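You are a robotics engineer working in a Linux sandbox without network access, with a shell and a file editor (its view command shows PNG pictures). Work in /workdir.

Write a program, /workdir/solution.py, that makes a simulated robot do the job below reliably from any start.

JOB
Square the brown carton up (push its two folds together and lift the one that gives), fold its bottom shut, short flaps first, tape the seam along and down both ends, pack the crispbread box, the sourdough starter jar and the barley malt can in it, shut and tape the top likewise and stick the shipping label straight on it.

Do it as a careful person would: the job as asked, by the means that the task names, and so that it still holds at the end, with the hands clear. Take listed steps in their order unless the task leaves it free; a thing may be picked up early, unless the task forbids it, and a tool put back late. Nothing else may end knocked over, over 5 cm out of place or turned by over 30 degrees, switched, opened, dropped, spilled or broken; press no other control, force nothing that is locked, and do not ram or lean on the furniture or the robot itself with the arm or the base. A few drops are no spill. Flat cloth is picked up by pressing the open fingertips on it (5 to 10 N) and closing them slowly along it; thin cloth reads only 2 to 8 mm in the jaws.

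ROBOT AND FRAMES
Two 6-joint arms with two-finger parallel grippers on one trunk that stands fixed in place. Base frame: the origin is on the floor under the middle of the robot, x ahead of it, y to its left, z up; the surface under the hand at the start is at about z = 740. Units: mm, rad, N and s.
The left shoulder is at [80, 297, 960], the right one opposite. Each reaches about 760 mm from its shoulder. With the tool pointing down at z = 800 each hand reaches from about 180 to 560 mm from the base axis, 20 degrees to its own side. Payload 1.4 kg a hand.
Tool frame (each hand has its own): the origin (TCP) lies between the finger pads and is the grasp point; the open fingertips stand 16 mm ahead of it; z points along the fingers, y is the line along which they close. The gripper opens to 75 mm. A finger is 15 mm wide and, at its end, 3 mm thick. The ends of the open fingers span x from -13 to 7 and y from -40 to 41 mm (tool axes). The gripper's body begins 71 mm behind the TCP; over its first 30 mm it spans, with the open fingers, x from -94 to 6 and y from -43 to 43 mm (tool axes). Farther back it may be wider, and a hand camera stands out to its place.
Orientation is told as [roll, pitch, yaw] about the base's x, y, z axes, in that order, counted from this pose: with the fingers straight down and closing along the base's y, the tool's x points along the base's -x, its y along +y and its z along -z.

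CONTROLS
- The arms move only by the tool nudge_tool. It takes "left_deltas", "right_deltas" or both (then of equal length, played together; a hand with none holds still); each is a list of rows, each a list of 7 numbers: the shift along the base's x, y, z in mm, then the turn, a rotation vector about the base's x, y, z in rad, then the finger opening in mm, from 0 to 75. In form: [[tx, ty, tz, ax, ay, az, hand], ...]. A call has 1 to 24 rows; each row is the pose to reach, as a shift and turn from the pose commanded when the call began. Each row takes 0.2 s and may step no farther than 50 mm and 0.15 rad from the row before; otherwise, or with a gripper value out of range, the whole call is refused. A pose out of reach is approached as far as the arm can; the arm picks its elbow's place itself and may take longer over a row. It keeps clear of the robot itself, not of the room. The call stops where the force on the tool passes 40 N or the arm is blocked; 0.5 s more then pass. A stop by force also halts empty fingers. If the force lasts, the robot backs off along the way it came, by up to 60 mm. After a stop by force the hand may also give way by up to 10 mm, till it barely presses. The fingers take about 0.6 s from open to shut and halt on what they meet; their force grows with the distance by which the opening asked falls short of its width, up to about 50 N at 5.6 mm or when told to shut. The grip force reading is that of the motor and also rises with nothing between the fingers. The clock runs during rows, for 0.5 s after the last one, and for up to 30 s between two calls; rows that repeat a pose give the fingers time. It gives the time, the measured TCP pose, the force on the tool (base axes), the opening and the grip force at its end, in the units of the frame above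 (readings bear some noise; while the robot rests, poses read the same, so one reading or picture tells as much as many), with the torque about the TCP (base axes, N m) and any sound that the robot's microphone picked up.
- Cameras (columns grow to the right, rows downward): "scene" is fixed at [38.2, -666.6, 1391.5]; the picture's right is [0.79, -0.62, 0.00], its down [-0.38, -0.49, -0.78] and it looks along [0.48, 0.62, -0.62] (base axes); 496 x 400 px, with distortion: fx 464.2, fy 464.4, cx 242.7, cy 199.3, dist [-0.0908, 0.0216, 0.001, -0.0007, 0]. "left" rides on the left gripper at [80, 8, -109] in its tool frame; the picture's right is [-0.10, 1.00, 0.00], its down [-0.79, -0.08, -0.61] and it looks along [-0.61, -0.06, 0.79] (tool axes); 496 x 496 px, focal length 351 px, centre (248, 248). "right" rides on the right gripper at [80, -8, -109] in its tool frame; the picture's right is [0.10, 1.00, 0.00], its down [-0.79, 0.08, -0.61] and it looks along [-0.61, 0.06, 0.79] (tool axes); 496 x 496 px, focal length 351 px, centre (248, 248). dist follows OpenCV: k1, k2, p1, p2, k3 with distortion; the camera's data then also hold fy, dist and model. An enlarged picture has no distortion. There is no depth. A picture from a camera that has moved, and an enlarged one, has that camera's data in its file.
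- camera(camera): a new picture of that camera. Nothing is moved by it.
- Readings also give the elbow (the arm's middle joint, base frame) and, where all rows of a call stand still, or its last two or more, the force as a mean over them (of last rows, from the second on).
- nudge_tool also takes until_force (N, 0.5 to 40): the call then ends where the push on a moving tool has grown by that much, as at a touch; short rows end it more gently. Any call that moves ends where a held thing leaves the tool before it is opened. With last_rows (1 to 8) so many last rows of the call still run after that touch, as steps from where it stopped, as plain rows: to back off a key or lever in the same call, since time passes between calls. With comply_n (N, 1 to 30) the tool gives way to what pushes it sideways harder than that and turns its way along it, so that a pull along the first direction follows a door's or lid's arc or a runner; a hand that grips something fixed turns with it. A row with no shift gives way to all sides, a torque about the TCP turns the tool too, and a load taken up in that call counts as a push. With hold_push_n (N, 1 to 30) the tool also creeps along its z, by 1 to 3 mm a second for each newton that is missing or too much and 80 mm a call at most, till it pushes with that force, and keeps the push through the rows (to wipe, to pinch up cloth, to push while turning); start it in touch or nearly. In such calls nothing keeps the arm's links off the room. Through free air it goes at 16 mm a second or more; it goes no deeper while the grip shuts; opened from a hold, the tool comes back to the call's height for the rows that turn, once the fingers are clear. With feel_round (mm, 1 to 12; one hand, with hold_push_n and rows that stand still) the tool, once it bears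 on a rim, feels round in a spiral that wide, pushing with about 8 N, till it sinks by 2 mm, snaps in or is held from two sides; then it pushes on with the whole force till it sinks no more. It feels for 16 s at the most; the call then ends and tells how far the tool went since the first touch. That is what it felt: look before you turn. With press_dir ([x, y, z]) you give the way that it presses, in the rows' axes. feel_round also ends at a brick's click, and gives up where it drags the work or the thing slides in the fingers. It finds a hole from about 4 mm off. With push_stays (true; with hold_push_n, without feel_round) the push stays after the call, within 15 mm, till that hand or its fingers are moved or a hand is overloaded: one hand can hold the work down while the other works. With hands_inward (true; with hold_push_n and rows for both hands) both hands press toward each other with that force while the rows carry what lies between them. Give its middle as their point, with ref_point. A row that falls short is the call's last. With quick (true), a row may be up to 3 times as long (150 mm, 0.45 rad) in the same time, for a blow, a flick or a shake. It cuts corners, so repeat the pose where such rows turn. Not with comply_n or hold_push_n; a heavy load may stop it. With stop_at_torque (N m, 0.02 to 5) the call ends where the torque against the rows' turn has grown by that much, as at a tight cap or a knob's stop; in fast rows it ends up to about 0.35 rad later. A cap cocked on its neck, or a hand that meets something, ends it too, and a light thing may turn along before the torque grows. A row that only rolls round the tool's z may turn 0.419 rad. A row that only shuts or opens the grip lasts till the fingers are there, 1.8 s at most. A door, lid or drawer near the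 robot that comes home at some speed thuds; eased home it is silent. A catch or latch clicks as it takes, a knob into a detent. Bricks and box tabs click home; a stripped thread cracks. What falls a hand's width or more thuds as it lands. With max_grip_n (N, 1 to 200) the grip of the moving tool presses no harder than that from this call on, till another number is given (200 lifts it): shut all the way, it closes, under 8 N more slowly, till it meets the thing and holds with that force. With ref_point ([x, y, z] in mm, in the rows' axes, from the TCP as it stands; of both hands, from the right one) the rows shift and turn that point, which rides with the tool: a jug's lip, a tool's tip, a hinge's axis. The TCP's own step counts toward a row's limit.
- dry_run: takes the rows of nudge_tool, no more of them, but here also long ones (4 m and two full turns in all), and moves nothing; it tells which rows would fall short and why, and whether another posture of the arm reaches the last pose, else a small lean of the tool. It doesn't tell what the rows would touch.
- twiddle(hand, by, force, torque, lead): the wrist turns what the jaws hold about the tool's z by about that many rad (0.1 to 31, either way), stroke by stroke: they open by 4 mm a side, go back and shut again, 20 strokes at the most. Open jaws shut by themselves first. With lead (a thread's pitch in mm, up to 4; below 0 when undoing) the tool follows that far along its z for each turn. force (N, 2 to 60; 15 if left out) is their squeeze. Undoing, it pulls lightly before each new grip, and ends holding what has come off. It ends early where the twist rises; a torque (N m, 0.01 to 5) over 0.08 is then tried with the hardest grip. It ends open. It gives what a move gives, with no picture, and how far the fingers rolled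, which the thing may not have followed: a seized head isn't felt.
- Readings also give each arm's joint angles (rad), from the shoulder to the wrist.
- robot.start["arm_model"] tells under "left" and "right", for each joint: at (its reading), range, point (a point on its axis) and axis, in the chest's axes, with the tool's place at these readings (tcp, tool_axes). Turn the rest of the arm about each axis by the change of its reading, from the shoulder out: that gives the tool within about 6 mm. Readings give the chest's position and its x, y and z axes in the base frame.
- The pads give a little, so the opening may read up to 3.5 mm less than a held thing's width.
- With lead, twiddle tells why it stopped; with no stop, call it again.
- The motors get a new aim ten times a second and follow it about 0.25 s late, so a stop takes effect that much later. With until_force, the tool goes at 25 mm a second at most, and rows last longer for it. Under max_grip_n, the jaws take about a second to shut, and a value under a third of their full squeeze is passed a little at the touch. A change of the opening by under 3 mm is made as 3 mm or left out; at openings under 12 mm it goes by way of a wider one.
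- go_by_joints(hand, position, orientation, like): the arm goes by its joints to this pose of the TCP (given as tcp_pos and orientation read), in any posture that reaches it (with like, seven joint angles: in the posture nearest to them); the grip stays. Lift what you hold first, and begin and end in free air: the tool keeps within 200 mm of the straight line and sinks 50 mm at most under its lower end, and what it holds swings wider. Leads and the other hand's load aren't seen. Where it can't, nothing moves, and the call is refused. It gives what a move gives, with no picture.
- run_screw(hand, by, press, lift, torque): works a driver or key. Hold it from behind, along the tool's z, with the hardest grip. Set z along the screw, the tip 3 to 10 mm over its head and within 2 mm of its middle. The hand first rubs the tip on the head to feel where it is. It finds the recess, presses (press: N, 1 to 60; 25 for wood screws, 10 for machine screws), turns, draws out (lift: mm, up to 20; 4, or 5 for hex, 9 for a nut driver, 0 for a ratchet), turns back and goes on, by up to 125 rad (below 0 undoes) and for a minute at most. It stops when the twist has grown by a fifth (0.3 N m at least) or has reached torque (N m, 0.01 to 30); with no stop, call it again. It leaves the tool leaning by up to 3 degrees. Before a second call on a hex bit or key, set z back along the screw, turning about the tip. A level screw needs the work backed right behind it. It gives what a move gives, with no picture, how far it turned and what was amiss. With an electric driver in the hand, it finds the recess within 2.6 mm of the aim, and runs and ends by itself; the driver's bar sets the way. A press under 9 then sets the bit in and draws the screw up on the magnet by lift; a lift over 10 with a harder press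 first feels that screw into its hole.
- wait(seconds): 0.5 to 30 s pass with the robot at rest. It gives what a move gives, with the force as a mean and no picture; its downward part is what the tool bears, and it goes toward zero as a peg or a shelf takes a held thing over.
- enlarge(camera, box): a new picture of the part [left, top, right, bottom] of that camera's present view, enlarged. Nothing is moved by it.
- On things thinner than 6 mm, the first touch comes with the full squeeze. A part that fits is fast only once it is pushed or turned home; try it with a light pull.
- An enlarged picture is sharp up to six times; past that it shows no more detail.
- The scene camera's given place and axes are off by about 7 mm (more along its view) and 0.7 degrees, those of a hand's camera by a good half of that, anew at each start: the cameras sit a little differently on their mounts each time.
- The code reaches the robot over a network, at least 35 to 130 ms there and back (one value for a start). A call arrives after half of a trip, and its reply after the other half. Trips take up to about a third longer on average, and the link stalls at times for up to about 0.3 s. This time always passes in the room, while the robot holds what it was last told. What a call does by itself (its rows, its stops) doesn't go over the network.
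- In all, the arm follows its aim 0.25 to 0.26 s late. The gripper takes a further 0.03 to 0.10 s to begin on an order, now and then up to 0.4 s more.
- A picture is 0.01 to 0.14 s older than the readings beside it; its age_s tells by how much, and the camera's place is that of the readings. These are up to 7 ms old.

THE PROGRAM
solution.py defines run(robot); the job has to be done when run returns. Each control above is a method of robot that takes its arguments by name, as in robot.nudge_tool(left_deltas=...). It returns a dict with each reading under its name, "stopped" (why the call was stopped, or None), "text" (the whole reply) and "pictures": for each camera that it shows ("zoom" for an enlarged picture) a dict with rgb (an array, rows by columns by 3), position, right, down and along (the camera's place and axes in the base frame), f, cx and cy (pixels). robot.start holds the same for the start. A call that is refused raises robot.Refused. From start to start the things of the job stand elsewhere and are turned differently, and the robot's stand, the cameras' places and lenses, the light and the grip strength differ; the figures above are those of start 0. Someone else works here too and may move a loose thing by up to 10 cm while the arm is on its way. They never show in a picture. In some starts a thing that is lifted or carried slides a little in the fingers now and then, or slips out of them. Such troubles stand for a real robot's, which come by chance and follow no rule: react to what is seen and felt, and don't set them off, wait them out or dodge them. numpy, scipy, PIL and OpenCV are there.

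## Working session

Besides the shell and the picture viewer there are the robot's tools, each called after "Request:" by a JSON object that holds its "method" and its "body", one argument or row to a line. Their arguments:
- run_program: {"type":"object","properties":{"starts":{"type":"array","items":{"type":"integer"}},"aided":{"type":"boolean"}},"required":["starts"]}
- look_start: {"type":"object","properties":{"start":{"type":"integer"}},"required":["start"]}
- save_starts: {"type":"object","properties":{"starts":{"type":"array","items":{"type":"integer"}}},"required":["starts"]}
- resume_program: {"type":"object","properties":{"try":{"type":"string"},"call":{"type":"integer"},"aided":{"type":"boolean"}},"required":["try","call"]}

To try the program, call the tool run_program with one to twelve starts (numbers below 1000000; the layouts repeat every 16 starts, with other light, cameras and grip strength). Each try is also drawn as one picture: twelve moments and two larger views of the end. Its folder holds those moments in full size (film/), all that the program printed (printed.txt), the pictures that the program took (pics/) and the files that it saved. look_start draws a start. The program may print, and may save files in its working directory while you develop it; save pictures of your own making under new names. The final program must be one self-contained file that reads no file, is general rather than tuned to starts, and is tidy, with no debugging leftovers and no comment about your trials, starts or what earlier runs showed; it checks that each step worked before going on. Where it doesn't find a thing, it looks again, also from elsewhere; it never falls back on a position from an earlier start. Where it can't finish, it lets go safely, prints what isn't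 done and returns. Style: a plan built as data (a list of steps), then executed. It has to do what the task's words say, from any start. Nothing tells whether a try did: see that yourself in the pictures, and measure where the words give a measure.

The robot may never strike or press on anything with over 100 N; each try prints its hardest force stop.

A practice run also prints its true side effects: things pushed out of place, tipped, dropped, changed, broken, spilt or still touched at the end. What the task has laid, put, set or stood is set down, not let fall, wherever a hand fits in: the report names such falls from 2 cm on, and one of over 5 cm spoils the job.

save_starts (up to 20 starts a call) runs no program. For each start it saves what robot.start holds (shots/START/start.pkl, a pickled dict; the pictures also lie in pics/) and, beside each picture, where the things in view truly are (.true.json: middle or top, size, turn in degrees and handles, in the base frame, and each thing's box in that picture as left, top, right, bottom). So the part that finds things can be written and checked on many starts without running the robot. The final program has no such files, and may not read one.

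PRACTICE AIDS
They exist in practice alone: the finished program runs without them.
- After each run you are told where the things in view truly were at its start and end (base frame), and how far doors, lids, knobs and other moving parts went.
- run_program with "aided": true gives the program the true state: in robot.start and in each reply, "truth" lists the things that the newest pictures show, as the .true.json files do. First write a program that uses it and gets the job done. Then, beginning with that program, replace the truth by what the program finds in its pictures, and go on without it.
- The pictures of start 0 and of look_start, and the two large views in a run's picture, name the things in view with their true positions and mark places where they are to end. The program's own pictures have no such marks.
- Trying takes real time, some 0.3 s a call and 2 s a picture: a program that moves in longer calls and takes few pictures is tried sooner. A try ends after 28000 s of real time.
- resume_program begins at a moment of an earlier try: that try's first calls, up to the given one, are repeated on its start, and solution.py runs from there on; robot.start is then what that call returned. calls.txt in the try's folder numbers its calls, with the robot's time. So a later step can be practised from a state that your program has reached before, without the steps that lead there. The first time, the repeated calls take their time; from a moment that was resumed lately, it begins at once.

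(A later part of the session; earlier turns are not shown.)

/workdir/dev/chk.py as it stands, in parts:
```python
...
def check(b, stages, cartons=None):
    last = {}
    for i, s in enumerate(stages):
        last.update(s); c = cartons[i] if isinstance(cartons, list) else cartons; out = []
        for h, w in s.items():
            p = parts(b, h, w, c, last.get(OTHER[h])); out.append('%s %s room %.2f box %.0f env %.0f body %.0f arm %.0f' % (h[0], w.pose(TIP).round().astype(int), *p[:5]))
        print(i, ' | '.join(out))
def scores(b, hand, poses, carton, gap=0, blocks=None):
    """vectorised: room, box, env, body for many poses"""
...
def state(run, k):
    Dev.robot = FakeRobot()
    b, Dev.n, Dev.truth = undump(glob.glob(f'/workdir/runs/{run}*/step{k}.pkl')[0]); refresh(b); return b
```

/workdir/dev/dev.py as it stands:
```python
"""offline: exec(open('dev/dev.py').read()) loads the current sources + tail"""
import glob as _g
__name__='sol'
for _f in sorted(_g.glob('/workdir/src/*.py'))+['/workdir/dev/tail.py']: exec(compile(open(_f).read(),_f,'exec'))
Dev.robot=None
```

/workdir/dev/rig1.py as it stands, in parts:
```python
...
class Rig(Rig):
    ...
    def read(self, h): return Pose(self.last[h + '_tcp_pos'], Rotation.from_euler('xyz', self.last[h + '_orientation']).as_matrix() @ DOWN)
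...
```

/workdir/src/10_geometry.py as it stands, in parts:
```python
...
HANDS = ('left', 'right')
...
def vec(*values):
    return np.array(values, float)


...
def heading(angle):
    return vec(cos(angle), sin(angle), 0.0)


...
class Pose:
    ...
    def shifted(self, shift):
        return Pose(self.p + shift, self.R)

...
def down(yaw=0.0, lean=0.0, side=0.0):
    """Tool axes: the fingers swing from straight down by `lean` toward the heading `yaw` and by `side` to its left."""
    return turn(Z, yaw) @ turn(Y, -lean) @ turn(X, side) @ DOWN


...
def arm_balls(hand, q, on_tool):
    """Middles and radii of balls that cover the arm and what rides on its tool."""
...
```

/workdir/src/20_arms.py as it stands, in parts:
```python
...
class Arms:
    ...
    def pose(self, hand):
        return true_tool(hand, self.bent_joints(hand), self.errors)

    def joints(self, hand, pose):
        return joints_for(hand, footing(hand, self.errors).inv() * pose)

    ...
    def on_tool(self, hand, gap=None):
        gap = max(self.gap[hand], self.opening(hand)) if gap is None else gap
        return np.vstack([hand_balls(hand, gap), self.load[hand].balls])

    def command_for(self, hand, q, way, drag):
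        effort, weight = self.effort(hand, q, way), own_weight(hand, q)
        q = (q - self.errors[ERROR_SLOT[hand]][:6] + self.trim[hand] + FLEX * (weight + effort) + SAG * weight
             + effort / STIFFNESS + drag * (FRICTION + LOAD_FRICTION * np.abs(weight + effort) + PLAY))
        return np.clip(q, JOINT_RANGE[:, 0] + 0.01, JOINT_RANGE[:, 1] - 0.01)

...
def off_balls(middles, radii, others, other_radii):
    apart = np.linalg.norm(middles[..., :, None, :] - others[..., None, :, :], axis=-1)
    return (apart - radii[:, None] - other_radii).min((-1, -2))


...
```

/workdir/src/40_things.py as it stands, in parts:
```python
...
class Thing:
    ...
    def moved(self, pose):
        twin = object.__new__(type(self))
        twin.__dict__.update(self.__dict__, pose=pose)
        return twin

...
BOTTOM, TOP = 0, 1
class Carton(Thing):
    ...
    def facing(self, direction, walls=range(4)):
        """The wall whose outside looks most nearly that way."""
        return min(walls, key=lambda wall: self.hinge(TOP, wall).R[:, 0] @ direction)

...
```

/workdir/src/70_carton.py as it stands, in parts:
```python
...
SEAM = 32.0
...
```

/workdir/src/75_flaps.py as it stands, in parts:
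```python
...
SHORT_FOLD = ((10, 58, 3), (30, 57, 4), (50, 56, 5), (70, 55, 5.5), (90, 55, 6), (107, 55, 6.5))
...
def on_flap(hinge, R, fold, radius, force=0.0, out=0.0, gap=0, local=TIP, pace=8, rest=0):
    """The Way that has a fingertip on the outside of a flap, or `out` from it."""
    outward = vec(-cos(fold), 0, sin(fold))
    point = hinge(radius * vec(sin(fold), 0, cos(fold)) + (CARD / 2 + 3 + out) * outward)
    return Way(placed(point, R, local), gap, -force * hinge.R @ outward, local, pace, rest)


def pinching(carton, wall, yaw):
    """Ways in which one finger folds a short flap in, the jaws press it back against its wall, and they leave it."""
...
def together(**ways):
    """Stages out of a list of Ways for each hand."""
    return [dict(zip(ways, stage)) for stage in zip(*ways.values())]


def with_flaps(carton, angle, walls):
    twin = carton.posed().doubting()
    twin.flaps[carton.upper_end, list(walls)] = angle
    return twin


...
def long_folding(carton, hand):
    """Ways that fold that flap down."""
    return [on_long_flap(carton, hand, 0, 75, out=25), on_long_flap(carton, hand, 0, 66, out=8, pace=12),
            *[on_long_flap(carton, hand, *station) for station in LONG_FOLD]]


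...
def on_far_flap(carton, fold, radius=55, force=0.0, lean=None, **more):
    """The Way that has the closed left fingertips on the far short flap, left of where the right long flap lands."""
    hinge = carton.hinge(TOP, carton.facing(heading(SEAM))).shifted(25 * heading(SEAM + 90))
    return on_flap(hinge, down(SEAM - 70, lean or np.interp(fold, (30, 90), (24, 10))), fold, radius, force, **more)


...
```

```bash
cd /workdir; cat src/70_carton.py src/85_pack.py src/90_plan.py; cat dev/chk.py
```

```text
# ---------------------------------------------------------------- squaring the carton up

def leaning(hand, point, yaw, side, lean=8):
    """Tool axes that lean forward as far as it takes to reach a point with the fingertips."""
    while lean < 45 and joints_for(hand, placed(point, down(yaw, lean, side)))[1] < 0.25:
        lean += 4
    return down(yaw, lean, side)


def lies_ready(carton, site):
    return abs(wrap(carton.pose.yaw + 90)) < 7 and norm((carton.pose.p - site)[:2]) < 18


def flat_shift(carton, site):
    """Stages in which two fingertips take the flat carton by opposite edges toward the site, and its track."""
    askew = wrap(carton.pose.yaw + 90)
    if abs(askew) <= 45:
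        across, angle = -185 * X, -askew
    else:
        across = max((125.6 * Y, -125.6 * Y, 185 * X, -185 * X), key=lambda v: (carton.pose.R @ unit(v))[1])
        slant = wrap(bearing(carton.pose.R @ across) - 90)
        angle = float(np.clip(math.copysign(36, askew) - askew, -54 - slant, 54 - slant))
    toward_robot = np.cross(Z, unit(across)) * np.clip(carton.pose.p[0] - 440, 0, 38)
    there = Pose(level(site, carton.pose.p[2]), carton.pose.R)
    poses = [carton.pose, carton.pose.toward(there, 0.5), there] + [there.turned(Z, angle * k / 4) for k in range(1, 5)]

    def stage(pose, out, height, force, pace):
        ways = {}
        for hand, s in SIDE.items():
            inward = -s * pose.R @ unit(across)
            point = level(pose(s * across + toward_robot) - (2.5 + out) * inward, TABLE + 2 + height)
            R = leaning(hand, point, 0.6 * wrap(bearing(pose.R @ across) - 90), -12 * s)
            ways[hand] = Way(placed(point, R), 0, force * inward, pace=pace)
        return ways

    return [stage(poses[0], 14, 50, 0, 30), stage(poses[0], 14, 12, 0, 15), stage(poses[0], 12, 0, 0, 5),
            *[stage(pose, 0, 0, 5, 5 if pose is poses[0] else 9) for pose in poses],
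            stage(poses[-1], 10, 2, 0, 5), stage(poses[-1], 16, 60, 0, 15)], [carton.moved(pose) for pose in poses]


def approach(bench, plan):
    """Brings the hands to the first stage of a plan made for the carton, and makes sure that it is still there."""
    for _ in range(4):
        carton = bench.carton
        stages = plan(carton)
        bench.go(stages[0])
        if bench.look(carton, [hand for hand in stages[0] if hand not in bench.held]).pose.gap_to(carton.pose)[0] < 10:
            return plan(bench.carton)
    raise Trouble('the carton does not stay put')


def lay_ready(bench):
    """Slides the flat carton to the site, with a fold toward each hand."""
    for _ in range(6):
        if lies_ready(bench.inspect(), bench.flat_site):
            return
        stages = approach(bench, lambda carton: flat_shift(carton, bench.flat_site)[0])
        bench.arms.run(*stages[:2])
        bench.arms.settle(*HANDS)
        bench.arms.run(*stages[2:])
        bench.put(flat_shift(bench.carton, bench.flat_site)[1][-1])
    raise Trouble('the flat carton does not come round')


HOOK_GAP = 40.0
LOWER_TIP, UPPER_TIP = TIP - HOOK_GAP / 2 * Y, TIP + HOOK_GAP / 2 * Y


def squaring(carton, height=9.5):
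    """Stages: the left fingertips stop one fold, the right ones push the other at that height, lift it and bend it over."""
    along, middle = heading(carton.pose.yaw), level(carton.pose.p, TABLE)
    axes = {'left': down(carton.pose.yaw + 90, 8, -30), 'right': down(carton.pose.yaw + 90, 8, 30)}

    def stop(out, above, force=0.0, pace=5):
        push = force * along - (1.5 * Z if force else 0)
        return Way(placed(middle - (186 + out) * along + above * Z, axes['left']), 0, push, pace=pace)

    def prise(out, above, force=0.0, pace=4, rest=0):
        point = middle + (185 + out) * along + (height + above) * Z
        return Way(placed(point, axes['right'], LOWER_TIP), HOOK_GAP, -force * along, LOWER_TIP, pace, rest)

    def bend(fold, push=0.0, seat=0.0, above=0.0, pace=6, rest=0):
        wall = cos(fold) * along + sin(fold) * Z
        point = middle + 38 * along + WIDE * wall + (CARD + 2 + above) * Z
        return Way(placed(point, axes['right'], LOWER_TIP), HOOK_GAP, -push * along - seat * wall, LOWER_TIP, pace, rest)

    stages = [{'left': stop(10, 50), 'right': prise(16, 40)}, {'left': stop(8, 14, pace=15), 'right': prise(14, 10, pace=15)},
              {'left': stop(7, 7), 'right': prise(10, 0, rest=1)}, {'left': stop(2, 2), 'right': prise(3, 0)},
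              {'left': stop(0, 2, 6), 'right': prise(0, 0, 6, rest=2)},
              {'left': stop(0, 2, 22), 'right': prise(0, 0, 22, rest=1)},
              {'left': stop(0, 2, 22), 'right': prise(-4, 25, 22, 3)},
              {'left': stop(0, 2, 18), 'right': prise(-11, 48, 18, 4, rest=1)}]
    stages += [{'left': stop(0, 2, push + seat * cos(fold)), 'right': bend(fold, push, seat)}
               for fold, push, seat in ((35, 6, 7), (48, 5, 6), (60, 4.5, 6), (75, 4, 6), (90, 4, 6), (102, 4, 7))]
    stages += [{'left': stop(25, 20, pace=10)}, {'left': stop(70, 90, pace=30)}, {'left': stop(90, 170, pace=30)}]
    stages += [{'right': bend(fold, 5.5, 7, rest=3 * (fold > 135))} for fold in (114, 126, 137)]
    stages += [{'right': bend(fold, 0.5, 3, pace=5)} for fold in (125, 112, 100, 88)]
    stages += [{'right': bend(87, above=above, pace=pace)} for above, pace in ((10, 4), (50, 20))]
    return stages


def square_up(bench):
    arms, height = bench.arms, 9.5

    def span():
        return norm(arms.tip('left') - arms.pose('right')(LOWER_TIP))

    for _ in range(5):
        stages = approach(bench, lambda carton: squaring(carton, height))
        flat = bench.carton
        arms.run(*stages[1:3])
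        arms.settle('right')
        arms.run(*stages[3:5])
        if span() < 362:
            height -= 2
        else:
            arms.run(stages[5])
            pushed = span()
            arms.run(*stages[6:8])
            if span() < pushed - 2:
                break
            height += 1.5
        arms.run(*stages[4:2:-1], stages[1])
    else:
        raise Trouble('the carton does not open')
    arms.run(*stages[8:])
    tube = bench.inspect(flat.posed(flat.pose.shifted(-WIDE / 2 * flat.pose.R[:, 0]), 90).doubting(fold=15))
    if abs(tube.fold - 90) > 10:
        raise Trouble('the carton is not square')


# ---------------------------------------------------------------- turning it over and round

SEAM = 32.0


def tumbling(carton, axis, angle, offset, goal):
    """Stages that tip the carton over by that angle, away from the robot, and the carton after them.

    Closed fingertips press the two walls across `axis`, at `offset` along the carton's y, and it swings between them.
    """
    half, depth = (LONG / 2 + CARD, WIDE / 2 + CARD) if axis[0] else (WIDE / 2 + CARD, LONG / 2 + CARD)
    across = 90 + wrap(bearing(carton.pose.R @ axis) - 90, 180)
    landed = carton.posed(Pose(goal, carton.pose.turned(heading(across), angle).turned(Z, 90 - across).R))
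    start, end = carton.pose(offset * Y), landed.pose(offset * Y)
    pivot = level(end - depth * X, TABLE)
    high = TABLE + norm(end - pivot) + 20

    def stage(point, line, lean, squeeze=0.0, weight=0.0, out=0.0, pace=12):
        return {hand: Way(placed(point + s * (half + out) * heading(line), down(line - 90, lean, -35 * s)), 0,
                          -s * squeeze * heading(line) - weight * Z, pace=pace) for hand, s in SIDE.items()}

    def arc(tilt):
        return pivot + turn(Y, -tilt) @ (end - pivot)

    stages = [stage(start + 15 * Z, across, 42, out=32), stage(start, across, 42, out=12), stage(start, across, 42, 5, pace=4)]
    if angle == 90:
        stages += [stage(start + 50 * Z, across, 30, 5), stage(level(start, high), across, 8, 5)]
    else:
        stages += [stage(level(start, high), across, 42, 5), stage(level(arc(25), high), 90, 42, 5)]
    stages += [stage(level(arc(25), high), 90, -6, squeeze) for squeeze in (5, 3.5)]
    stages += [stage(arc(tilt) + tilt / 4 * Z, 90, -6, 4.5, 1.5 * (tilt == 0), pace=6) for tilt in (25, 16, 8, 0)]
    return stages + [stage(end, 90, -6, out=8, pace=4), stage(end + 5 * Z, 90, -6, out=35)], landed


def tumble(bench, axis, angle, offset):
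    """Tips the carton over in the air and sets it down on the table."""
    goal = level(vec(max(455.0, bench.edge + (100 if axis[0] else 135)), 0), TABLE)
    stages = approach(bench, lambda carton: tumbling(carton, axis, angle, offset, goal)[0])
    bench.arms.run(*stages[1:])
    bench.inspect(tumbling(bench.carton, axis, angle, offset, goal)[1].doubting(fold=5))


def swivelling(carton, goal, hand, wall, shift, yaw, lean):
    """Stages in which a hand takes a standing long flap by its edge and slides the carton to the goal pose."""
    hinge = carton.hinge(carton.upper_end, wall)
    grip = Pose(hinge((0, shift, FLAP - 12)), down(bearing(hinge.R[:, 1]) + yaw, lean))
    poses = [carton.pose.toward(goal, share) * carton.pose.inv() * grip for share in (0.25, 0.5, 0.75, 1)]
    ways = [Way(backed_off(grip), 50), Way(grip, 50, pace=12, rest=1), Way(grip, 0, rest=3)]
    ways += [Way(pose.shifted(2 * Z), 0, pace=12) for pose in poses]
    return [{hand: way} for way in ways + [Way(poses[-1], 0, rest=1), Way(poses[-1], 50, rest=2), Way(backed_off(poses[-1]), 50)]]


def swivel(bench, seam):
    """Brings the standing carton to the site, with its long walls on the bearing `seam`."""
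    arms = bench.arms

    def goal(carton):
        return Pose(level(bench.site + 40 * cos(seam) * Y, carton.pose.p[2]),
                    turn(Z, wrap(seam - carton.pose.yaw, 180)) @ carton.pose.R)

    for _ in range(4):
        carton = bench.carton
        shift, angle = carton.pose.gap_to(goal(carton))
        if shift < 20 and angle < 0.09:
            return
        hand, *hold = max(itertools.product(HANDS, (0, 2), (-70, -35, 0, 35, 70), (0, 180), (15, 28, 42)), key=lambda choice: min(
            40.0, bench.ease(swivelling(carton, goal(carton), *choice), ['carton'])) - 0.03 * abs(choice[2]))
        bench.go({OTHER[hand]: HOME[OTHER[hand]]})
        stages = approach(bench, lambda carton: swivelling(carton, goal(carton), hand, *hold))
        arms.run(*stages[1:], letting_go=True, max_grip_n=25)
        bench.inspect(bench.carton.moved(goal(bench.carton)).doubting(fold=5))
    raise Trouble('the carton does not come round')


# ---------------------------------------------------------------- packing

ASIDE = mirrored(270, 280, 1000, -50, 15, 0)
OVER_FLAPS = 190.0


def best_taken(bench, hand, thing, grip):
    """Of the turns that leave the thing looking the same, the one that suits the grip best."""
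    twins = [thing.moved(thing.pose.turned(Z, angle)) for angle in range(0, 360, thing.period or 15)]
    return max(twins, key=lambda twin: min(30.0, grip_ease(bench, hand, twin, grip))
               - 0.02 * abs(wrap(twin.pose.yaw - bearing(twin.pose.p - FOOT[hand]))))


def pack(bench, good, hand, lean, entry, place, shift=0.0, tilt=0.0):
    """Lowers a good between the flaps at `entry` (x, y, yaw on the carton's floor) and brings it to `place` (x, y).

    Tilted, it gets nearer to a long wall than the fingers could bring it upright.
    """
    arms, other = bench.arms, OTHER[hand]
    grip = Pose((shift, 0, good.high[2] - 16), down(0, lean))
    bench.go({other: Way(ASIDE[other], 75)})
    take(bench, hand, best_taken(bench, hand, bench.things[good.name], grip), grip)
    bench.lift(hand, 30)

    def over(carton, height, slant=0.0):
        foot = carton.floor() * lying(*entry[:2], height + good.high[0] * sin(slant), entry[2])
        return {hand: Way(foot * Pose(R=turn(Y, -slant)) * Pose(-good.low[2] * Z) * bench.held[hand].pose.inv(), pace=10)}

    approach(bench, lambda carton: [{**over(carton, OVER_FLAPS, 14), other: Way(ASIDE[other])}])
    floor, ways_in = bench.carton.floor(), [over(bench.carton, *station) for station in ((OVER_FLAPS, 14), (115,), (50,))]
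    arms.run(*ways_in)
    goal = floor * lying(*place, -good.low[2], entry[2])
    edge = floor((place[0], place[1] - np.sign(tilt) * good.high[1], 0))
    set_down(bench, hand, goal.turned(floor.R[:, 0], tilt, edge), good.width + 8, 60 * Z)
    bench.packed[good.name] = bench.things.pop(good.name).moved(bench.carton.pose.inv() * goal)
    arms.run(*ways_in[1::-1])


# ---------------------------------------------------------------- the plan

PLAN = [
    ('find the things', survey, {}),
    ('clear a place for the carton', clear_place, {}),
    ('lay the carton ready', lay_ready, {}),
    ('square the carton up', square_up, {}),
    ('stand it bottom up', tumble, dict(axis=X, angle=90, offset=-38)),
    ('fold the short bottom flaps', fold_short_flaps, {}),
    ('turn it for the tape gun', swivel, dict(seam=SEAM)),
    ('fold the long bottom flaps', fold_long_flaps, {}),
    ('fetch the tape gun', fetch_gun, {}),
    ('tape the bottom', tape, {}),
    ('put the tape gun back', put_gun_back, {}),
    ('stand the carton upright', tumble, dict(axis=Z, angle=180, offset=45)),
    ('turn it for packing', swivel, dict(seam=SEAM)),
    ('pack the jar', pack, dict(good=JAR, hand='right', lean=42, entry=(69, 5, 0), place=(80, 45), tilt=12)),
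    ('pack the can', pack, dict(good=CAN, hand='right', lean=37, entry=(69, -24, 0), place=(56, -20))),
    ('pack the crispbread', pack, dict(good=CRISPBREAD, hand='left', lean=16, shift=-33, entry=(-18, 0, -90), place=(-4, 0))),
    ('fold the top flaps', fold_top_flaps, {}),
]
"""offline helpers: fake bench and stage checks"""
exec(open('/workdir/dev/dev.py').read())
class FakeRobot:
    start = pickle.load(open('/workdir/shots/4/start.pkl', 'rb'))
def fake(edge=300):
    b = Bench(FakeRobot()); b.edge = edge; b.ends = (-450, 450); b.site = vec(450, 0, TABLE); return b
def upside(psi, x=450, y=0, flaps=None):
    c = Carton().posed(Pose((x, y, 866), turn(Z, psi) @ np.column_stack([X, -Z, Y])), 90)
    if flaps is not None: c.flaps[BOTTOM] = flaps
    return c
def upright(psi, x=450, y=0, flaps=None):
    c = Carton(); c.flaps[BOTTOM] = 90
    if flaps is not None: c.flaps[TOP] = flaps
    return c.posed(Pose((x, y, 794), turn(Z, psi) @ np.column_stack([X, Z, -Y])), 90)
def parts(b, hand, way, carton=None, other=None):
    q, room = joints_for(hand, way.pose); gap = way.gap if way.gap is not None else b.arms.gap[hand]
    on = b.arms.on_tool(hand, gap); m, r = arm_balls(hand, q, on); n = len(on)
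    keep = np.ones(len(r), bool); keep[[0, 1, 6, 7]] = False
    c = min(off_block(m[keep], r[keep], *k) for k in carton.blocks()) if carton else 99
    room_b = min(off_block(m, r, *k) for k in b.blocks(['carton']))
    body = min(min(off_block(m[:n], r[:n], *k) for k in BODY), off_balls(m[:n], r[:n], m[n:n + 7], r[n:n + 7]))
    arm = 99 if other is None else off_balls(m, r, *arm_balls(OTHER[hand], joints_for(OTHER[hand], other.pose)[0], b.arms.on_tool(OTHER[hand], other.gap or 0)))
    return room, c, room_b, body, arm, q
def check(b, stages, cartons=None):
    last = {}
    for i, s in enumerate(stages):
        last.update(s); c = cartons[i] if isinstance(cartons, list) else cartons; out = []
        for h, w in s.items():
            p = parts(b, h, w, c, last.get(OTHER[h])); out.append('%s %s room %.2f box %.0f env %.0f body %.0f arm %.0f' % (h[0], w.pose(TIP).round().astype(int), *p[:5]))
        print(i, ' | '.join(out))
def scores(b, hand, poses, carton, gap=0, blocks=None):
    """vectorised: room, box, env, body for many poses"""
    qr = [joints_for(hand, p) for p in poses]; q = np.array([a for a, _ in qr]); room = np.array([r for _, r in qr])
    on = b.arms.on_tool(hand, gap); m, r = arm_balls(hand, q, on); n = len(on)
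    keep = np.ones(len(r), bool); keep[[0, 6]] = False
    box = np.min([off_block(m[:, keep], r[keep], *k) for k in carton.blocks()], 0) if carton else 99 + 0 * room
    env = np.min([off_block(m, r, *k) for k in b.blocks(['carton'])], 0)
    body = np.minimum(np.min([off_block(m[:, :n], r[:n], *k) for k in BODY], 0), off_balls(m[:, :n], r[:n], m[:, n:n + 7], r[n:n + 7]))
    return np.column_stack([room, box, env, body])
def best_axes(b, hand, stations, grid, gap=0, local=TIP, top=5, wb=3.0):
    """stations: (point, rotation applied to R0, carton)"""
    Rs = [down(*g) for g in grid]; S = None
    for point, Q, c in stations:
        s = scores(b, hand, [placed(point, Q @ R, local) for R in Rs], c, gap); S = s if S is None else np.minimum(S, s)
    val = np.min([S[:, 0] * 100, S[:, 1] * wb + 10, S[:, 2], S[:, 3] - 10], 0)
    return [(round(val[i]), tuple(grid[i]), S[i].round(2).tolist()) for i in np.argsort(-val)[:top]]
def state(run, k):
    Dev.robot = FakeRobot()
    b, Dev.n, Dev.truth = undump(glob.glob(f'/workdir/runs/{run}*/step{k}.pkl')[0]); refresh(b); return b
```

```bash
cd /workdir; cat src/80_tape.py; sed -n '/step 22/,$p' runs/068_start4/log.txt | cut -c1-200 | head -80
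```

```text
# ---------------------------------------------------------------- the tape gun

GUN_GRIP = {'right': Pose((-105, HANDLE_Y, 2), tool_axes(vec(sin(35), 0, -cos(35)), -X)),
            'left': Pose((-50, HANDLE_Y, 0), tool_axes(vec(sin(10), 0, cos(10)), X))}
HANDOVER = placed(vec(420, -140, 1110), turn(Y, 45) @ turn(X, 90), vec(-75, HANDLE_Y, 0))


def hand_over(bench, giver):
    """The other hand takes the gun by its handle from the opposite side."""
    arms, taker = bench.arms, OTHER[giver]
    bench.go({giver: HANDOVER * bench.held[giver].pose.inv()}, pace=25)
    bench.go({taker: Way(backed_off(HANDOVER * GUN_GRIP[taker], 70), 60)})
    gun = bench.look_in_hand(giver, HANDS)
    grip = arms.pose(giver) * gun.pose * GUN_GRIP[taker]
    arms.run({taker: Way(backed_off(grip, 35), pace=15)}, {taker: Way(grip, pace=10, rest=1)})
    arms.settle(taker)
    arms.grip(taker, 0, max_grip_n=GUN.squeeze)
    if abs(arms.opening(taker) + 1.5 - GUN.width) > 7:
        arms.grip(taker, 60)
        arms.run({taker: Way(backed_off(grip, 70), pace=15)})
        raise Trouble('the fingers have missed the tape gun')
    bench.hold(taker, gun, arms.pose(taker).inv() * arms.pose(giver) * gun.pose)
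    bench.release(giver)
    arms.run({hand: Way(arms.aim(hand)) for hand in HANDS}, {giver: Way(arms.aim(giver), 60, rest=2)}, letting_go=True)
    arms.run({giver: Way(backed_off(arms.aim(giver), 70), pace=15)})
    bench.look_in_hand(taker, HANDS)


def fetch_gun(bench):
    """The right hand picks the gun up and gives it to the left one."""
    bench.go({'left': HOME['left']})
    take(bench, 'right', bench.things[GUN.name], GUN_GRIP['right'], 60)
    bench.lift('right', 25)
    bench.look_in_hand('right', ['right'])
    hand_over(bench, 'right')


def put_gun_back(bench):
    hand_over(bench, 'left')
    bench.go({'left': HOME['left']})
    bench.go({'right': bench.gun_home.shifted(30 * Z) * bench.held['right'].pose.inv()}, pace=25)
    bench.go({'right': bench.gun_home.shifted(30 * Z) * bench.look_in_hand('right', ['right']).pose.inv()})
    set_down(bench, 'right', bench.gun_home, 60)
    bench.look(bench.things[GUN.name], ['right'])


# The roller's middle is that far from the lid's middle when it is on an end wall, and that high when it is on the lid.
ON_END, ON_LID, TAIL = LONG / 2 + CARD + 12, 12.0, 62.0
GUN_TILT = ((-100, -20, 60, 100, ON_END, ON_END + 45), (-84, -96, -115, -127, -135, -122))


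class Stroke:
    """Runs the gun's roller up the far end, along the seam and down the near end, in the lid's axes.

    The arm gives so much that a hard-pressed roller would shoot round the edges, so it eases off there.
    """

    def __init__(self, bench):
        self.arms, self.lid, self.gun = bench.arms, bench.carton.lid(), bench.held['left'].pose

    def way(self, along, height, forward=0.0, downward=0.0, pace=8):
        R = self.lid.R @ turn(Y, -np.interp(along, *GUN_TILT)) @ turn(X, -90)
        return Way(placed(self.lid((along, 0, height)), R, ROLLER) * self.gun.inv(), None,
                   self.lid.R @ vec(forward, 0, -downward), self.gun(ROLLER), pace)

    def roll(self, *stations):
        """Takes the roller through the stations and tells how far along and how high it then is."""
        self.arms.run(*[{'left': self.way(*station)} for station in stations])
        return self.lid.inv()((self.arms.pose('left') * self.gun)(ROLLER))[::2]

    def begin(self):
        along, _ = self.roll((-ON_END - 14, -TAIL, 0, 0, 15), (-ON_END - 3, -TAIL, 0, 0, 4), (-ON_END, -TAIL, 5.5))
        if abs(along + ON_END) > 20:
            raise Trouble('the roller does not find the far end')
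        self.lid = self.lid * Pose((along + ON_END) * X)
        self.roll((-ON_END, -20, 5.5), (-ON_END, -10, 4))
        for height in range(2, 30, 4):
            along, _ = self.roll((4 - ON_END, height, 3.5, 1, 4))
            if along > 7 - ON_END:
                break
        else:
            raise Trouble('the roller does not come over the far edge')
        along, _ = self.roll((max(along, 12 - ON_END), ON_LID, 1.5, 5, 4))
        self.roll((max(along, -95), ON_LID, 0, 7), (-95, ON_LID, 0, 8), (-60, ON_LID, 0.8, 7), (-28, ON_LID, 0.8, 7))

    def finish(self):
        self.roll((103, ON_LID, 0.8, 5.5))
        for beyond in range(3, 25, 3):
            along, height = self.roll((ON_END + beyond, -14, 0, 0, 4))
            if along > ON_END:
                break
        else:
            raise Trouble('the roller does not come over the near edge')
        self.roll((ON_END + 4, min(height, -17), 0, 0, 4), (ON_END, min(height, -17), -5.5), (ON_END, -TAIL, -5.5))
        self.roll((ON_END + 15, -TAIL), (ON_END + 40, 0, 0, 0, 15), (ON_END + 45, 75, 0, 0, 15))


def straddling(carton, height, gap, force=0.0, pace=5):
    """The Way that has the right hand's open fingertips on both long flaps."""
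    lid = carton.lid()
    return {'right': Way(placed(lid((66, 0, height + 2)), down(lid.yaw + 180, 40)), gap, -force * Z, pace=pace)}


def pinning(carton, height, force=0.0, pace=10):
    """The Way that has the right hand's closed fingertips on the lid, beside the tape."""
    lid = carton.lid()
    return {'right': Way(placed(lid((-5, 58, height + 2)), down(lid.yaw + 158, 20, 40)), 0, -force * Z, pace=pace)}


def tape(bench):
    """The right hand keeps the flaps shut, and later the carton still, while the left one lays the tape."""
    arms = bench.arms
    approach(bench, lambda carton: [{**straddling(carton, 75, 66), 'left': Stroke(bench).way(-ON_END - 25, 50)}])
    bench.look_in_hand('left', ['right'])
    carton, stroke = bench.carton, Stroke(bench)
    arms.run(*[straddling(carton, *station) for station in ((42, 66, 0, 12), (25, 62, 8), (8, 54, 14), (0, 50, 22))])
    bench.put(with_flaps(carton, 90, range(4)))
    stroke.begin()
    arms.run(straddling(carton, 0, 50), straddling(carton, 40, 50, pace=15))
    bench.go({'right': Way(HOME['right'], 0)})
    stroke.roll(*[(along, ON_LID, 0.8, 7) for along in (20, 60, 92)])
    bench.go(pinning(carton, 40))
    arms.run(pinning(carton, 6), pinning(carton, 0, 18, 4))
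    stroke.finish()
    arms.run(pinning(carton, 0), pinning(carton, 40))
    bench.go({'right': HOME['right']})
== step 22 after call 323 clock 566.5 real 91 fold the top flaps
[324]  l tip=[420.4 52.8 979.2] e=[-0.6 -1.3 -0.1] eR=[-0.2 -0.2 -0.7] F=[1.9 -2.2 0.6] gap=0.0
[324]  r tip=[271.7 -275.6 984.4] e=[-2.7 -1.0 -0.9] eR=[-0.0 0.2 0.2] F=[2.7 0.9 1.2] gap=63.0
[325]  l tip=[553.9 133.8 939.6] e=[-0.8 2.1 0.2] eR=[0.1 0.0 0.3] F=[-6.5 1.2 -0.8] gap=0.0
[325]  r tip=[323.4 -79.1 937.5] e=[-2.6 -3.3 -1.9] eR=[-0.4 0.8 -0.1] F=[-4.9 -3.3 -2.1] gap=63.0
[328] see carton [453.4 36.6 792.5] yaw 31.9 fold 88 flaps [[90, 90, 90, 90], [0, 0, 0, 0]] | err [0.8 -1.6 0.5] 0.1deg fold 87 bb=90 fb=90 lb=90 rb=90 m=0.90 moved 1
[329]  r tip=[327.8 -70.7 898.6] e=[-3.6 -0.1 -0.9] eR=[0.4 0.9 0.4] F=[0.5 -0.7 2.4] gap=63.0
[329]  l tip=[550.8 124.7 898.0] e=[1.8 -1.5 -1.6] eR=[-0.2 -0.6 0.2] F=[-8.1 3.6 -2.6] gap=0.0
[329]  true [452.5 38.3 792.0] ex[85 53  0] ey[  0   0 100] yaw 31.9 fold 87 bbf=90 fbf=90 lbf=90 rbf=90
[330]  r tip=[350.4 -56.1 898.0] e=[0.2 2.2 0.6] eR=[0.4 -0.5 0.1] F=[-8.1 -3.7 -0.9] gap=62.7
[330]  l tip=[529.1 114.0 895.1] e=[-1.3 0.2 -2.2] eR=[0.0 0.4 0.0] F=[10.7 -0.8 2.0] gap=0.0
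[330]  true [451.7 37.7 792.0] ex[84 54  0] ey[  0   0 100] yaw 32.7 fold 87 bbf=90 fbf=90 lbf=90 ltf=10 rbf=90 rtf=14
[331]  r tip=[363.4 -47.1 893.6] e=[-2.4 0.6 2.4] eR=[0.1 -0.1 0.2] F=[-9.4 -4.4 1.3] gap=62.7
[331]  l tip=[523.3 109.1 893.7] e=[8.1 5.6 2.4] eR=[0.8 -1.8 0.5] F=[11.1 0.0 2.3] gap=0.0
[331]  true [451.7 37.7 792.0] ex[84 54  0] ey[  0   0 100] yaw 32.7 fold 87 bbf=90 fbf=90 lbf=90 ltf=26 rbf=90 rtf=20
[332]  r tip=[380.2 -35.7 877.1] e=[1.5 3.2 -2.0] eR=[0.4 -0.5 0.5] F=[-7.9 -3.8 1.7] gap=62.7
[332]  l tip=[506.5 97.8 879.7] e=[4.2 3.1 0.6] eR=[0.6 -0.9 0.4] F=[-0.7 5.1 2.5] gap=0.0
[332]  true [451.7 38.7 792.0] ex[84 54  0] ey[  0   0 100] yaw 32.7 fold 87 bbf=90 fbf=90 lbf=90 ltf=52 rbf=90 rtf=46
[333]  r tip=[388.4 -30.2 859.0] e=[1.3 3.0 -3.7] eR=[0.4 -0.6 0.6] F=[-6.6 -3.3 2.6] gap=63.0
[333]  l tip=[510.0 99.9 884.9] e=[3.0 2.0 0.7] eR=[0.5 -0.6 -0.1] F=[6.9 -2.0 2.5] gap=0.0
[333]  true [451.7 38.7 792.0] ex[84 54  0] ey[  0   0 100] yaw 32.7 fold 87 bbf=90 fbf=90 lbf=90 ltf=73 rbf=90 rtf=40
[334]  r tip=[390.9 -29.5 838.1] e=[-0.2 1.1 -6.1] eR=[-0.1 -0.1 0.6] F=[0.1 1.6 4.6] gap=63.0
[334]  l tip=[510.1 99.8 885.0] e=[3.1 1.9 0.7] eR=[0.4 -0.7 -0.2] F=[5.8 -0.4 1.7] gap=0.0
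[334]  true [451.7 37.7 792.0] ex[84 54  0] ey[  0   0 100] yaw 32.7 fold 87 bbf=90 fbf=90 lbf=90 ltf=95 rbf=90 rtf=39
[335]  r tip=[383.1 -36.5 818.0] e=[-6.7 -4.9 -9.9] eR=[-1.6 1.5 0.7] F=[1.1 2.1 3.6] gap=63.3
[335]  l tip=[509.4 97.9 885.0] e=[2.5 0.2 0.7] eR=[-0.2 -0.4 -0.4] F=[6.5 -1.8 1.0] gap=0.0
[335]  true [448.7 34.7 792.0] ex[84 54  0] ey[  0   0 100] yaw 32.7 fold 87 bbf=90 fbf=90 lbf=90 ltf=118 rbf=90 rtf=37
[336]  r tip=[362.8 -53.7 800.6] e=[-21.5 -18.3 -12.0] eR=[-4.1 4.8 0.7] F=[5.6 4.2 2.5] gap=63.3
[336]  true [441.2 26.3 792.0] ex[84 55  0] ey[  0   0 100] yaw 33.2 fold 87 bbf=90 fbf=90 lbf=90 ltf=145 rbf=90 rtf=27
[337]  r tip=[365.6 -50.8 794.1] e=[-16.3 -13.8 -6.3] eR=[-3.3 3.7 -0.1] F=[2.0 1.7 3.2] gap=51.6
[337]  true [436.7 23.7 792.0] ex[84 54  0] ey[  0   0 100] yaw 32.7 fold 87 bbf=90 fbf=90 lbf=90 ltf=145 rbf=90 rtf=23
[338]  r tip=[368.8 -48.5 792.3] e=[-9.1 -8.8 0.8] eR=[-1.9 1.7 -0.4] F=[5.5 3.7 0.7] gap=36.9
[338]  true [435.7 22.7 792.0] ex[84 54  0] ey[  0   0 100] yaw 32.7 fold 87 bbf=90 fbf=90 lbf=90 ltf=147 rbf=90 rtf=23
[339]  r tip=[366.0 -50.3 792.0] e=[-8.1 -8.1 5.1] eR=[-1.7 1.6 -0.3] F=[3.5 2.4 1.5] gap=25.5
[339]  true [437.7 23.7 792.0] ex[84 54  0] ey[  0   0 100] yaw 32.7 fold 87 bbf=90 fbf=90 lbf=90 ltf=157 rbf=90 rtf=26
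[340]  r tip=[364.2 -51.1 792.8] e=[-10.7 -9.3 5.4] eR=[-2.0 1.9 0.2] F=[-7.8 -6.0 0.2] gap=10.2
[340]  true [441.5 26.3 793.0] ex[85 53  0] ey[  0   0 100] yaw 31.9 fold 87 bbf=90 fbf=90 lbf=90 ltf=172 rbf=90 rtf=30
pinched 10.2
[341]  l tip=[501.6 92.1 874.4] e=[1.0 -1.5 0.0] eR=[-0.2 -0.1 -0.0] F=[-3.0 4.7 1.6] gap=0.0
[341]  true [441.5 26.3 793.0] ex[85 53  0] ey[  0   0 100] yaw 31.9 fold 87 bbf=90 fbf=90 lbf=90 ltf=172 rbf=90 rtf=45
[342]  l tip=[506.5 94.8 863.1] e=[10.6 4.7 2.9] eR=[0.2 -2.3 0.8] F=[-3.6 6.3 3.7] gap=0.0
[342]  true [441.5 26.3 793.0] ex[85 53  0] ey[  0   0 100] yaw 31.9 fold 87 bbf=90 fbf=90 lbf=90 ltf=172 rbf=90 rtf=51
[343]  l tip=[520.7 99.2 853.9] e=[25.5 9.8 9.3] eR=[1.4 -5.7 1.4] F=[-2.7 5.0 7.0] gap=0.0
[343]  true [441.5 26.3 793.0] ex[85 53  0] ey[  0   0 100] yaw 31.9 fold 87 bbf=90 fbf=90 lbf=90 ltf=172 rbf=90 rtf=41
[344]  l tip=[531.1 106.7 835.2] e=[34.8 16.4 4.3] eR=[3.6 -8.1 1.7] F=[3.6 -0.7 16.0] gap=0.0
[344]  true [441.5 26.3 792.8] ex[85 53 -1] ey[  1   1 100] yaw 31.9 fold 87 bbf=90 fbf=90 lbf=90 ltf=172 rbf=90 rtf=31
  [345] >> right hand out of reach, approached as far as the arm can: row 10 (row 10: the arm would meet the other arm; short by 5.0 mm and 0.017 rad)
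[346]  r tip=[397.6 -30.0 933.5] e=[6.1 0.5 -0.6] eR=[0.2 -1.4 0.1] F=[-7.1 -3.3 -3.4] gap=61.5
[348]  r tip=[393.1 -31.8 933.4] e=[-4.5 -0.9 -0.0] eR=[-0.1 1.0 0.2] F=[-1.7 -0.6 -0.9] gap=42.0
[349]  r tip=[473.5 -75.1 919.0] e=[-0.3 0.9 0.8] eR=[0.4 -0.1 0.2] F=[-5.1 -0.9 -1.4] gap=0.0
[350]  r tip=[463.1 -61.5 910.0] e=[-1.6 0.1 0.9] eR=[0.2 0.4 0.3] F=[6.6 2.4 1.4] gap=0.0
[350]  true [441.5 26.3 792.0] ex[85 53  0] ey[  0   0 100] yaw 31.9 fold 87 bbf=90 fbf=90 lbf=90 ltf=102 rbf=90 rtf=31
[351]  r tip=[460.2 -55.9 909.8] e=[1.3 -3.9 0.4] eR=[-0.2 -0.2 -0.2] F=[8.7 -0.9 2.3] gap=0.0
[351]  true [441.5 26.3 792.0] ex[85 53  0] ey[  0   0 100] yaw 31.9 fold 87 bbf=90 fbf=90 lbf=90 ltf=102 rbf=90 rtf=31
[352]  r tip=[455.0 -52.4 909.6] e=[3.2 -11.6 2.6] eR=[-1.4 -0.3 -0.6] F=[7.9 -5.0 2.5] gap=0.0
[352]  true [438.8 29.8 792.0] ex[87 50  0] ey[  0   0 100] yaw 29.9 fold 87 bbf=90 fbf=90 lbf=90 ltf=102 rbf=90 rtf=31
[353]  r tip=[452.8 -51.3 909.8] e=[8.6 -22.8 9.8] eR=[-2.9 -1.6 -1.8] F=[7.7 -7.3 11.5] gap=0.0
[353]  true [438.4 31.1 792.0] ex[87 49  0] ey[  0   0 100] yaw 29.4 fold 87 bbf=90 fbf=90 lbf=90 ltf=102 rbf=90 rtf=31
[354]  r tip=[454.1 -51.0 904.5] e=[15.6 -32.0 15.6] eR=[-4.4 -3.1 -2.7] F=[4.6 -11.4 14.3] gap=0.0
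[354]  true [438.4 31.1 792.0] ex[87 49  0] ey[  0   0 100] yaw 29.4 fold 87 bbf=90 fbf=90 lbf=90 ltf=102 rbf=90 rtf=31
[355]  r tip=[432.5 -37.1 865.1] e=[-1.3 -24.3 -9.4] eR=[-4.7 0.8 -1.7] F=[1.9 -7.3 8.3] gap=0.0
[355]  true [426.7 49.9 792.0] ex[94 34  0] ey[  0   0 100] yaw 19.9 fold 87 bbf=90 fbf=90 lbf=90 ltf=102 rbf=90 rtf=32
[357]  l tip=[501.4 92.3 917.7] e=[7.1 3.2 3.3] eR=[0.9 -2.5 0.4] F=[-9.9 5.2 -2.9] gap=0.0
[358]  r tip=[407.6 -24.8 831.4] e=[-23.4 -14.6 -28.6] eR=[-4.7 5.9 -0.2] F=[1.1 -0.6 3.1] gap=0.0
[358]  true [397.3 67.6 792.0] ex[97 24  0] ey[  0   0 100] yaw 13.9 fold 87 bbf=90 fbf=90 lbf=90 ltf=102 rbf=90 rtf=24
[359]  r tip=[402.4 -42.9 795.7] e=[-28.0 -32.4 -49.3] eR=[-9.9 6.8 -1.2] F=[0.1 0.4 1.6] gap=0.0
[359]  true [397.3 67.6 792.0] ex[97 24  0] ey[  0   0 100] yaw 13.9 fold 87 bbf=90 fbf=90 lbf=90 ltf=102 rbf=90 rtf=24
[360]  l tip=[356.7 104.3 917.3] e=[0.2 2.5 -0.9] eR=[0.2 -0.0 0.4] F=[0.4 -0.3 2.0] gap=0.0
[361]  l tip=[365.2 90.6 907.6] e=[-0.3 3.3 -1.5] eR=[0.4 0.1 0.4] F=[-3.8 4.1 -1.9] gap=0.0
[361]  r tip=[397.8 -46.1 786.7] e=[-32.3 -35.4 -58.1] eR=[-10.5 7.9 -0.8] F=[-0.8 0.2 2.4] gap=0.0
[361]  true [397.3 67.6 792.0] ex[97 24  0] ey[  0   0 100] yaw 13.9 fold 87 bbf=90 fbf=90 lbf=90 ltf=102 rbf=90 rtf=24
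[362]  l tip=[378.7 71.9 913.5] e=[6.8 -5.4 4.0] eR=[-1.4 -1.7 0.5] F=[-4.4 4.4 -1.3] gap=0.0
[362]  r tip=[394.0 -46.1 784.8] e=[-36.0 -35.4 -60.0] eR=[-10.9 8.2 -0.5] F=[-0.5 -0.7 1.5] gap=0.0
[362]  true [397.3 67.6 792.0] ex[97 24  0] ey[  0   0 100] yaw 13.9 fold 87 bbf=90 fbf=90 lbf=90 ltf=102 rbf=90 rtf=24
[363]  l tip=[393.9 48.5 915.4] e=[14.4 -16.7 7.8] eR=[-3.8 -3.6 0.4] F=[-2.9 4.5 -1.3] gap=0.0
[363]  r tip=[392.5 -44.4 785.3] e=[-37.4 -33.8 -59.5] eR=[-10.3 8.5 -0.2] F=[-0.9 -0.5 1.8] gap=0.0
[363]  true [397.3 67.6 792.0] ex[97 24  0] ey[  0   0 100] yaw 13.9 fold 87 bbf=90 fbf=90 lbf=90 ltf=102 rbf=90 rtf=24
[364]  l tip=[405.4 31.4 905.1] e=[17.8 -20.7 4.5] eR=[-4.9 -4.2 0.5] F=[-3.9 4.6 -1.0] gap=0.0
[364]  r tip=[392.2 -44.3 785.2] e=[-37.7 -33.7 -59.6] eR=[-10.3 8.5 -0.2] F=[-0.9 0.2 1.9] gap=0.0
[364]  true [397.3 67.6 792.0] ex[97 24  0] ey[  0   0 100] yaw 13.9 fold 87 bbf=90 fbf=90 lbf=90 ltf=102 rbf=90 rtf=24
```

```bash
cd /workdir; cat >> dev/chk.py <<'E'
def cmd_sep(b, stages):
    """separation of the arms at the commanded poses"""
    last = {}; out = []
    for s in stages:
        last.update(s)
        if len(last) < 2: continue
        B = []
        for h in HANDS:
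            w = last[h]; q = b.arms.command_for(h, b.arms.joints(h, w.pose)[0], w, np.zeros(6)); B += list(arm_balls(h, q, b.arms.on_tool(h, w.gap or 0)))
        out.append(int(off_balls(*B)))
    return out
E
cat > tmp/t1.py <<'E'
exec(open('/workdir/dev/chk.py').read())
b = state('068_start4', 22); c = b.carton
near = pinching(c, c.facing(-heading(SEAM)), SEAM + 90)
far = [on_far_flap(c, 0, 100, lean=35, out=20), on_far_flap(c, 0, 60, out=12, pace=15)] + [on_far_flap(c, *s) for s in SHORT_FOLD]
st = together(right=near[0], left=far) + [{'left': on_far_flap(c, 100, 55, 14)}] + together(right=near[1]) + together(right=near[2]) + together(right=long_folding(c, 'right'))
print(cmd_sep(b, st))
check(b, st, with_flaps(c, 100, (1, 3)))
print(heading(SEAM), near[0][0].pose.R.round(2), far[3].pose.R.round(2))
E
python3 tmp/t1.py; sed -n 1,120p src/10_geometry.py | grep -n "def \|^[A-Z]" 
```

```text
[157, 129, 75, 42, 15, 1, 1, 15, 13, 27, 25, 25, 23, 22, 23, 18, 11, 4, -3, 36, 75, 61, 43, 29, 23, 23, 32, 45, 45]
0 r [326 -76 939] room 0.26 box 69 env 208 body 124 arm 175 | l [555 132 939] room 0.81 box 59 env 153 body 156 arm 175
1 r [333 -71 899] room 0.42 box 47 env 168 body 134 arm 139 | l [548 127 899] room 0.60 box 37 env 141 body 145 arm 139
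2 r [351 -58 897] room 0.39 box 41 env 166 body 133 arm 103 | l [530 114 897] room 0.66 box 31 env 156 body 149 arm 103
3 r [366 -47 891] room 0.38 box 40 env 160 body 132 arm 70 | l [515 103 891] room 0.72 box 30 env 160 body 152 arm 70
4 r [379 -38 879] room 0.39 box 39 env 148 body 133 arm 42 | l [502  94 879] room 0.64 box 29 env 148 body 144 arm 42
5 r [387 -32 863] room 0.42 box 33 env 132 body 135 arm 23 | l [494  88 863] room 0.55 box 25 env 132 body 131 arm 23
6 r [391 -29 844] room 0.47 box 30 env 113 body 138 arm 15 | l [490  85 844] room 0.46 box 27 env 113 body 117 arm 15
7 r [390 -30 828] room 0.53 box 15 env 97 body 141 arm 17 | l [491  86 828] room 0.52 box 18 env 97 body 125 arm 17
8 l [490  85 835] room 0.50 box 21 env 104 body 122 arm 18
9 r [385 -33 813] room 0.57 box 4 env 82 body 145 arm 24
10 r [383 -35 800] room 0.57 box -8 env 69 body 148 arm 28
11 r [378 -38 792] room 0.57 box -15 env 61 body 150 arm 30
12 r [375 -41 787] room 0.57 box -9 env 56 body 146 arm 32
13 r [375 -40 787] room 0.57 box -15 env 56 body 147 arm 31
14 r [375 -41 787] room 0.57 box -9 env 56 body 146 arm 32
15 r [378 -38 792] room 0.57 box -15 env 61 body 150 arm 30
16 r [383 -35 800] room 0.57 box -8 env 69 body 148 arm 28
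17 r [385 -33 813] room 0.57 box 4 env 82 body 145 arm 24
18 r [391 -29 835] room 0.50 box 21 env 104 body 140 arm 15
19 r [391 -29 934] room 0.13 box 59 env 203 body 115 arm 25
20 r [475 -74 918] room 0.77 box 37 env 187 body 154 arm 76
21 r [466 -60 909] room 0.81 box 20 env 178 body 156 arm 65
22 r [460 -50 909] room 0.82 box 17 env 178 body 157 arm 58
23 r [453 -39 907] room 0.83 box 14 env 176 body 157 arm 49
24 r [445 -26 900] room 0.87 box 13 env 169 body 159 arm 42
25 r [439 -16 889] room 0.91 box 16 env 157 body 161 arm 39
26 r [435 -10 875] room 0.96 box 14 env 144 body 163 arm 40
27 r [434  -7 861] room 1.01 box 3 env 130 body 165 arm 38
28 r [433  -7 847] room 1.05 box -3 env 115 body 166 arm 37
[0.8 0.5 0. ] [[ 0.6 -0.8 -0.2]
 [-0.8 -0.6  0.3]
 [-0.3  0.  -0.9]] [[-0.7  0.6  0.3]
 [ 0.6  0.8 -0.2]
 [-0.4  0.  -0.9]]
12:X, Y, Z = np.eye(3)
13:DOWN = np.diag([-1.0, 1.0, -1.0])
14:HANDS = ('left', 'right')
15:SIDE = {'left': 1.0, 'right': -1.0}
16:OTHER = {'left': 'right', 'right': 'left'}
17:TABLE = 740.0
18:CORNERS = np.array(list(itertools.product((-1.0, 1.0), repeat=3)))
21:def vec(*values):
25:def norm(v):
29:def unit(v):
33:def sin(angle):
37:def cos(angle):
41:def wrap(angle, period=360.0):
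45:def heading(angle):
49:def bearing(v):
53:def level(p, z):
57:def skew(v):
61:def spin(axis, radians):
68:def turn(axis, angle):
72:def rotvec(matrix):
76:def from_rotvec(v):
83:    def __init__(self, p=(0, 0, 0), R=None):
87:    def __mul__(self, other):
90:    def __call__(self, points):
94:    def yaw(self):
97:    def inv(self):
100:    def shifted(self, shift):
103:    def turned(self, axis, angle, about=None):
108:    def toward(self, other, share):
111:    def gap_to(self, other):
116:def lying(x, y, z, yaw):
120:def box_corners(low, high):
```

```bash
cd /workdir; cat > tmp/t1.py <<'E'
exec(open('/workdir/dev/chk.py').read())
b = state('068_start4', 22); c0 = b.carton
res = []
for dyaw, lean, side, shift in itertools.product((-100, -85, -70, -55), (5, 15, 25), (-30, -20, -10, 0, 10, 20, 30), (15, 25, 35)):
  worst = np.full(4, 99.0)
  for dx, dy in ((0, 0), (25, -15)):
    c = c0.moved(c0.pose.shifted(vec(dx, dy, 0)))
    near = pinching(c, c.facing(-heading(SEAM)), SEAM + 90)
    hinge = c.hinge(TOP, c.facing(heading(SEAM))).shifted(shift * heading(SEAM + 90))
    R = down(SEAM + dyaw, lean, side)
    far = [on_flap(hinge, R, *s) for s in SHORT_FOLD]
    pin = on_flap(hinge, R, 100, 55, 14)
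    st = together(right=near[0][2:], left=far)[3:] + [{'left': pin}] + together(right=near[2][-2:]) + together(right=long_folding(c, 'right')[4:-1:2])
    sep = min(cmd_sep(b, st))
    S = np.array([scores(b, 'left', [w.pose], with_flaps(c, f[0], (1, 3)))[0] for w, f in zip(far[::2] + [pin], SHORT_FOLD[::2] + ((100,),))]).min(0)
    worst = np.minimum(worst, [sep, S[0] * 100, S[1], S[3]])
  res.append((min(worst[0], worst[1] + 5, 2 * worst[2] + 10), (dyaw, lean, side, shift), worst.round().tolist()))
for r in sorted(res, reverse=True)[:14]: print(r)
E
time python3 tmp/t1.py
```

```text
(np.float64(9.126262998028519), (-70, 25, -10, 15), [28.0, 27.0, -0.0, 99.0])
(np.float64(8.192728209319942), (-100, 25, 0, 25), [14.0, 30.0, -1.0, 99.0])
(np.float64(7.082457888967436), (-100, 25, 0, 15), [13.0, 15.0, -1.0, 99.0])
(np.float64(6.29740880232292), (-85, 25, 0, 25), [15.0, 47.0, -2.0, 99.0])
(np.float64(5.252214902581072), (-85, 25, 0, 15), [13.0, 37.0, -2.0, 99.0])
(np.float64(4.632456143315951), (-70, 25, 0, 25), [8.0, 56.0, -3.0, 99.0])
(np.float64(3.0), (-70, 25, 0, 15), [3.0, 48.0, -3.0, 99.0])
(np.float64(2.1056329783385337), (-100, 25, 10, 25), [3.0, 67.0, -4.0, 99.0])
(np.float64(0.21754239261910513), (-85, 25, 0, 35), [17.0, 53.0, -5.0, 99.0])
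(np.float64(-0.8058688077506773), (-100, 25, 0, 35), [17.0, 39.0, -5.0, 99.0])
(np.float64(-1.2598581791513581), (-55, 25, -10, 15), [25.0, 48.0, -6.0, 99.0])
(np.float64(-1.6605740224934173), (-70, 25, 0, 35), [14.0, 62.0, -6.0, 99.0])
(np.float64(-1.6843295723451774), (-55, 25, 0, 35), [4.0, 65.0, -6.0, 99.0])
(np.float64(-2.0), (-55, 25, 0, 25), [-2.0, 59.0, -3.0, 99.0])
real	0m17.349s
user	0m17.228s
sys	0m0.064s
```

```bash
cd /workdir; sed -i 's/S = np.array(\[scores.*$/S = scores(b, "left", [w.pose for w in far[:4] + [pin]], with_flaps(c, 110, (1, 3))).min(0)/; s/(5, 15, 25), (-30, -20, -10, 0, 10, 20, 30)/(5, 12, 19), (-30, -20, -10, 0)/' tmp/t1.py; python3 tmp/t1.py
```

```text
(np.float64(15.0), (-85, 19, 0, 35), [15.0, 23.0, 3.0, 99.0])
(np.float64(10.695304906745662), (-70, 19, 0, 35), [11.0, 32.0, 0.0, 99.0])
(np.float64(7.638027410601243), (-85, 19, 0, 25), [9.0, 3.0, 11.0, 99.0])
(np.float64(6.933719508396051), (-100, 19, 0, 35), [13.0, 2.0, 2.0, 99.0])
(np.float64(5.0), (-55, 19, 0, 35), [5.0, 35.0, -1.0, 99.0])
(np.float64(5.0), (-70, 19, 0, 25), [5.0, 17.0, 7.0, 96.0])
(np.float64(0.0), (-55, 19, 0, 25), [0.0, 21.0, 5.0, 91.0])
(np.float64(-0.20051275541839786), (-55, 19, -10, 25), [30.0, 16.0, -5.0, 88.0])
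(np.float64(-6.0), (-55, 19, 0, 15), [-6.0, -4.0, 13.0, 71.0])
(np.float64(-6.6565605371336005), (-55, 19, -10, 35), [37.0, 30.0, -8.0, 99.0])
(np.float64(-10.156904409559779), (-70, 19, -10, 35), [33.0, -15.0, -7.0, 70.0])
(np.float64(-10.599035704562658), (-70, 19, 0, 15), [0.0, -16.0, 15.0, 71.0])
(np.float64(-10.749144099305623), (-55, 19, -10, 15), [24.0, -16.0, 3.0, 63.0])
(np.float64(-14.092576211437063), (-100, 19, 0, 25), [11.0, -19.0, 10.0, 99.0])
```

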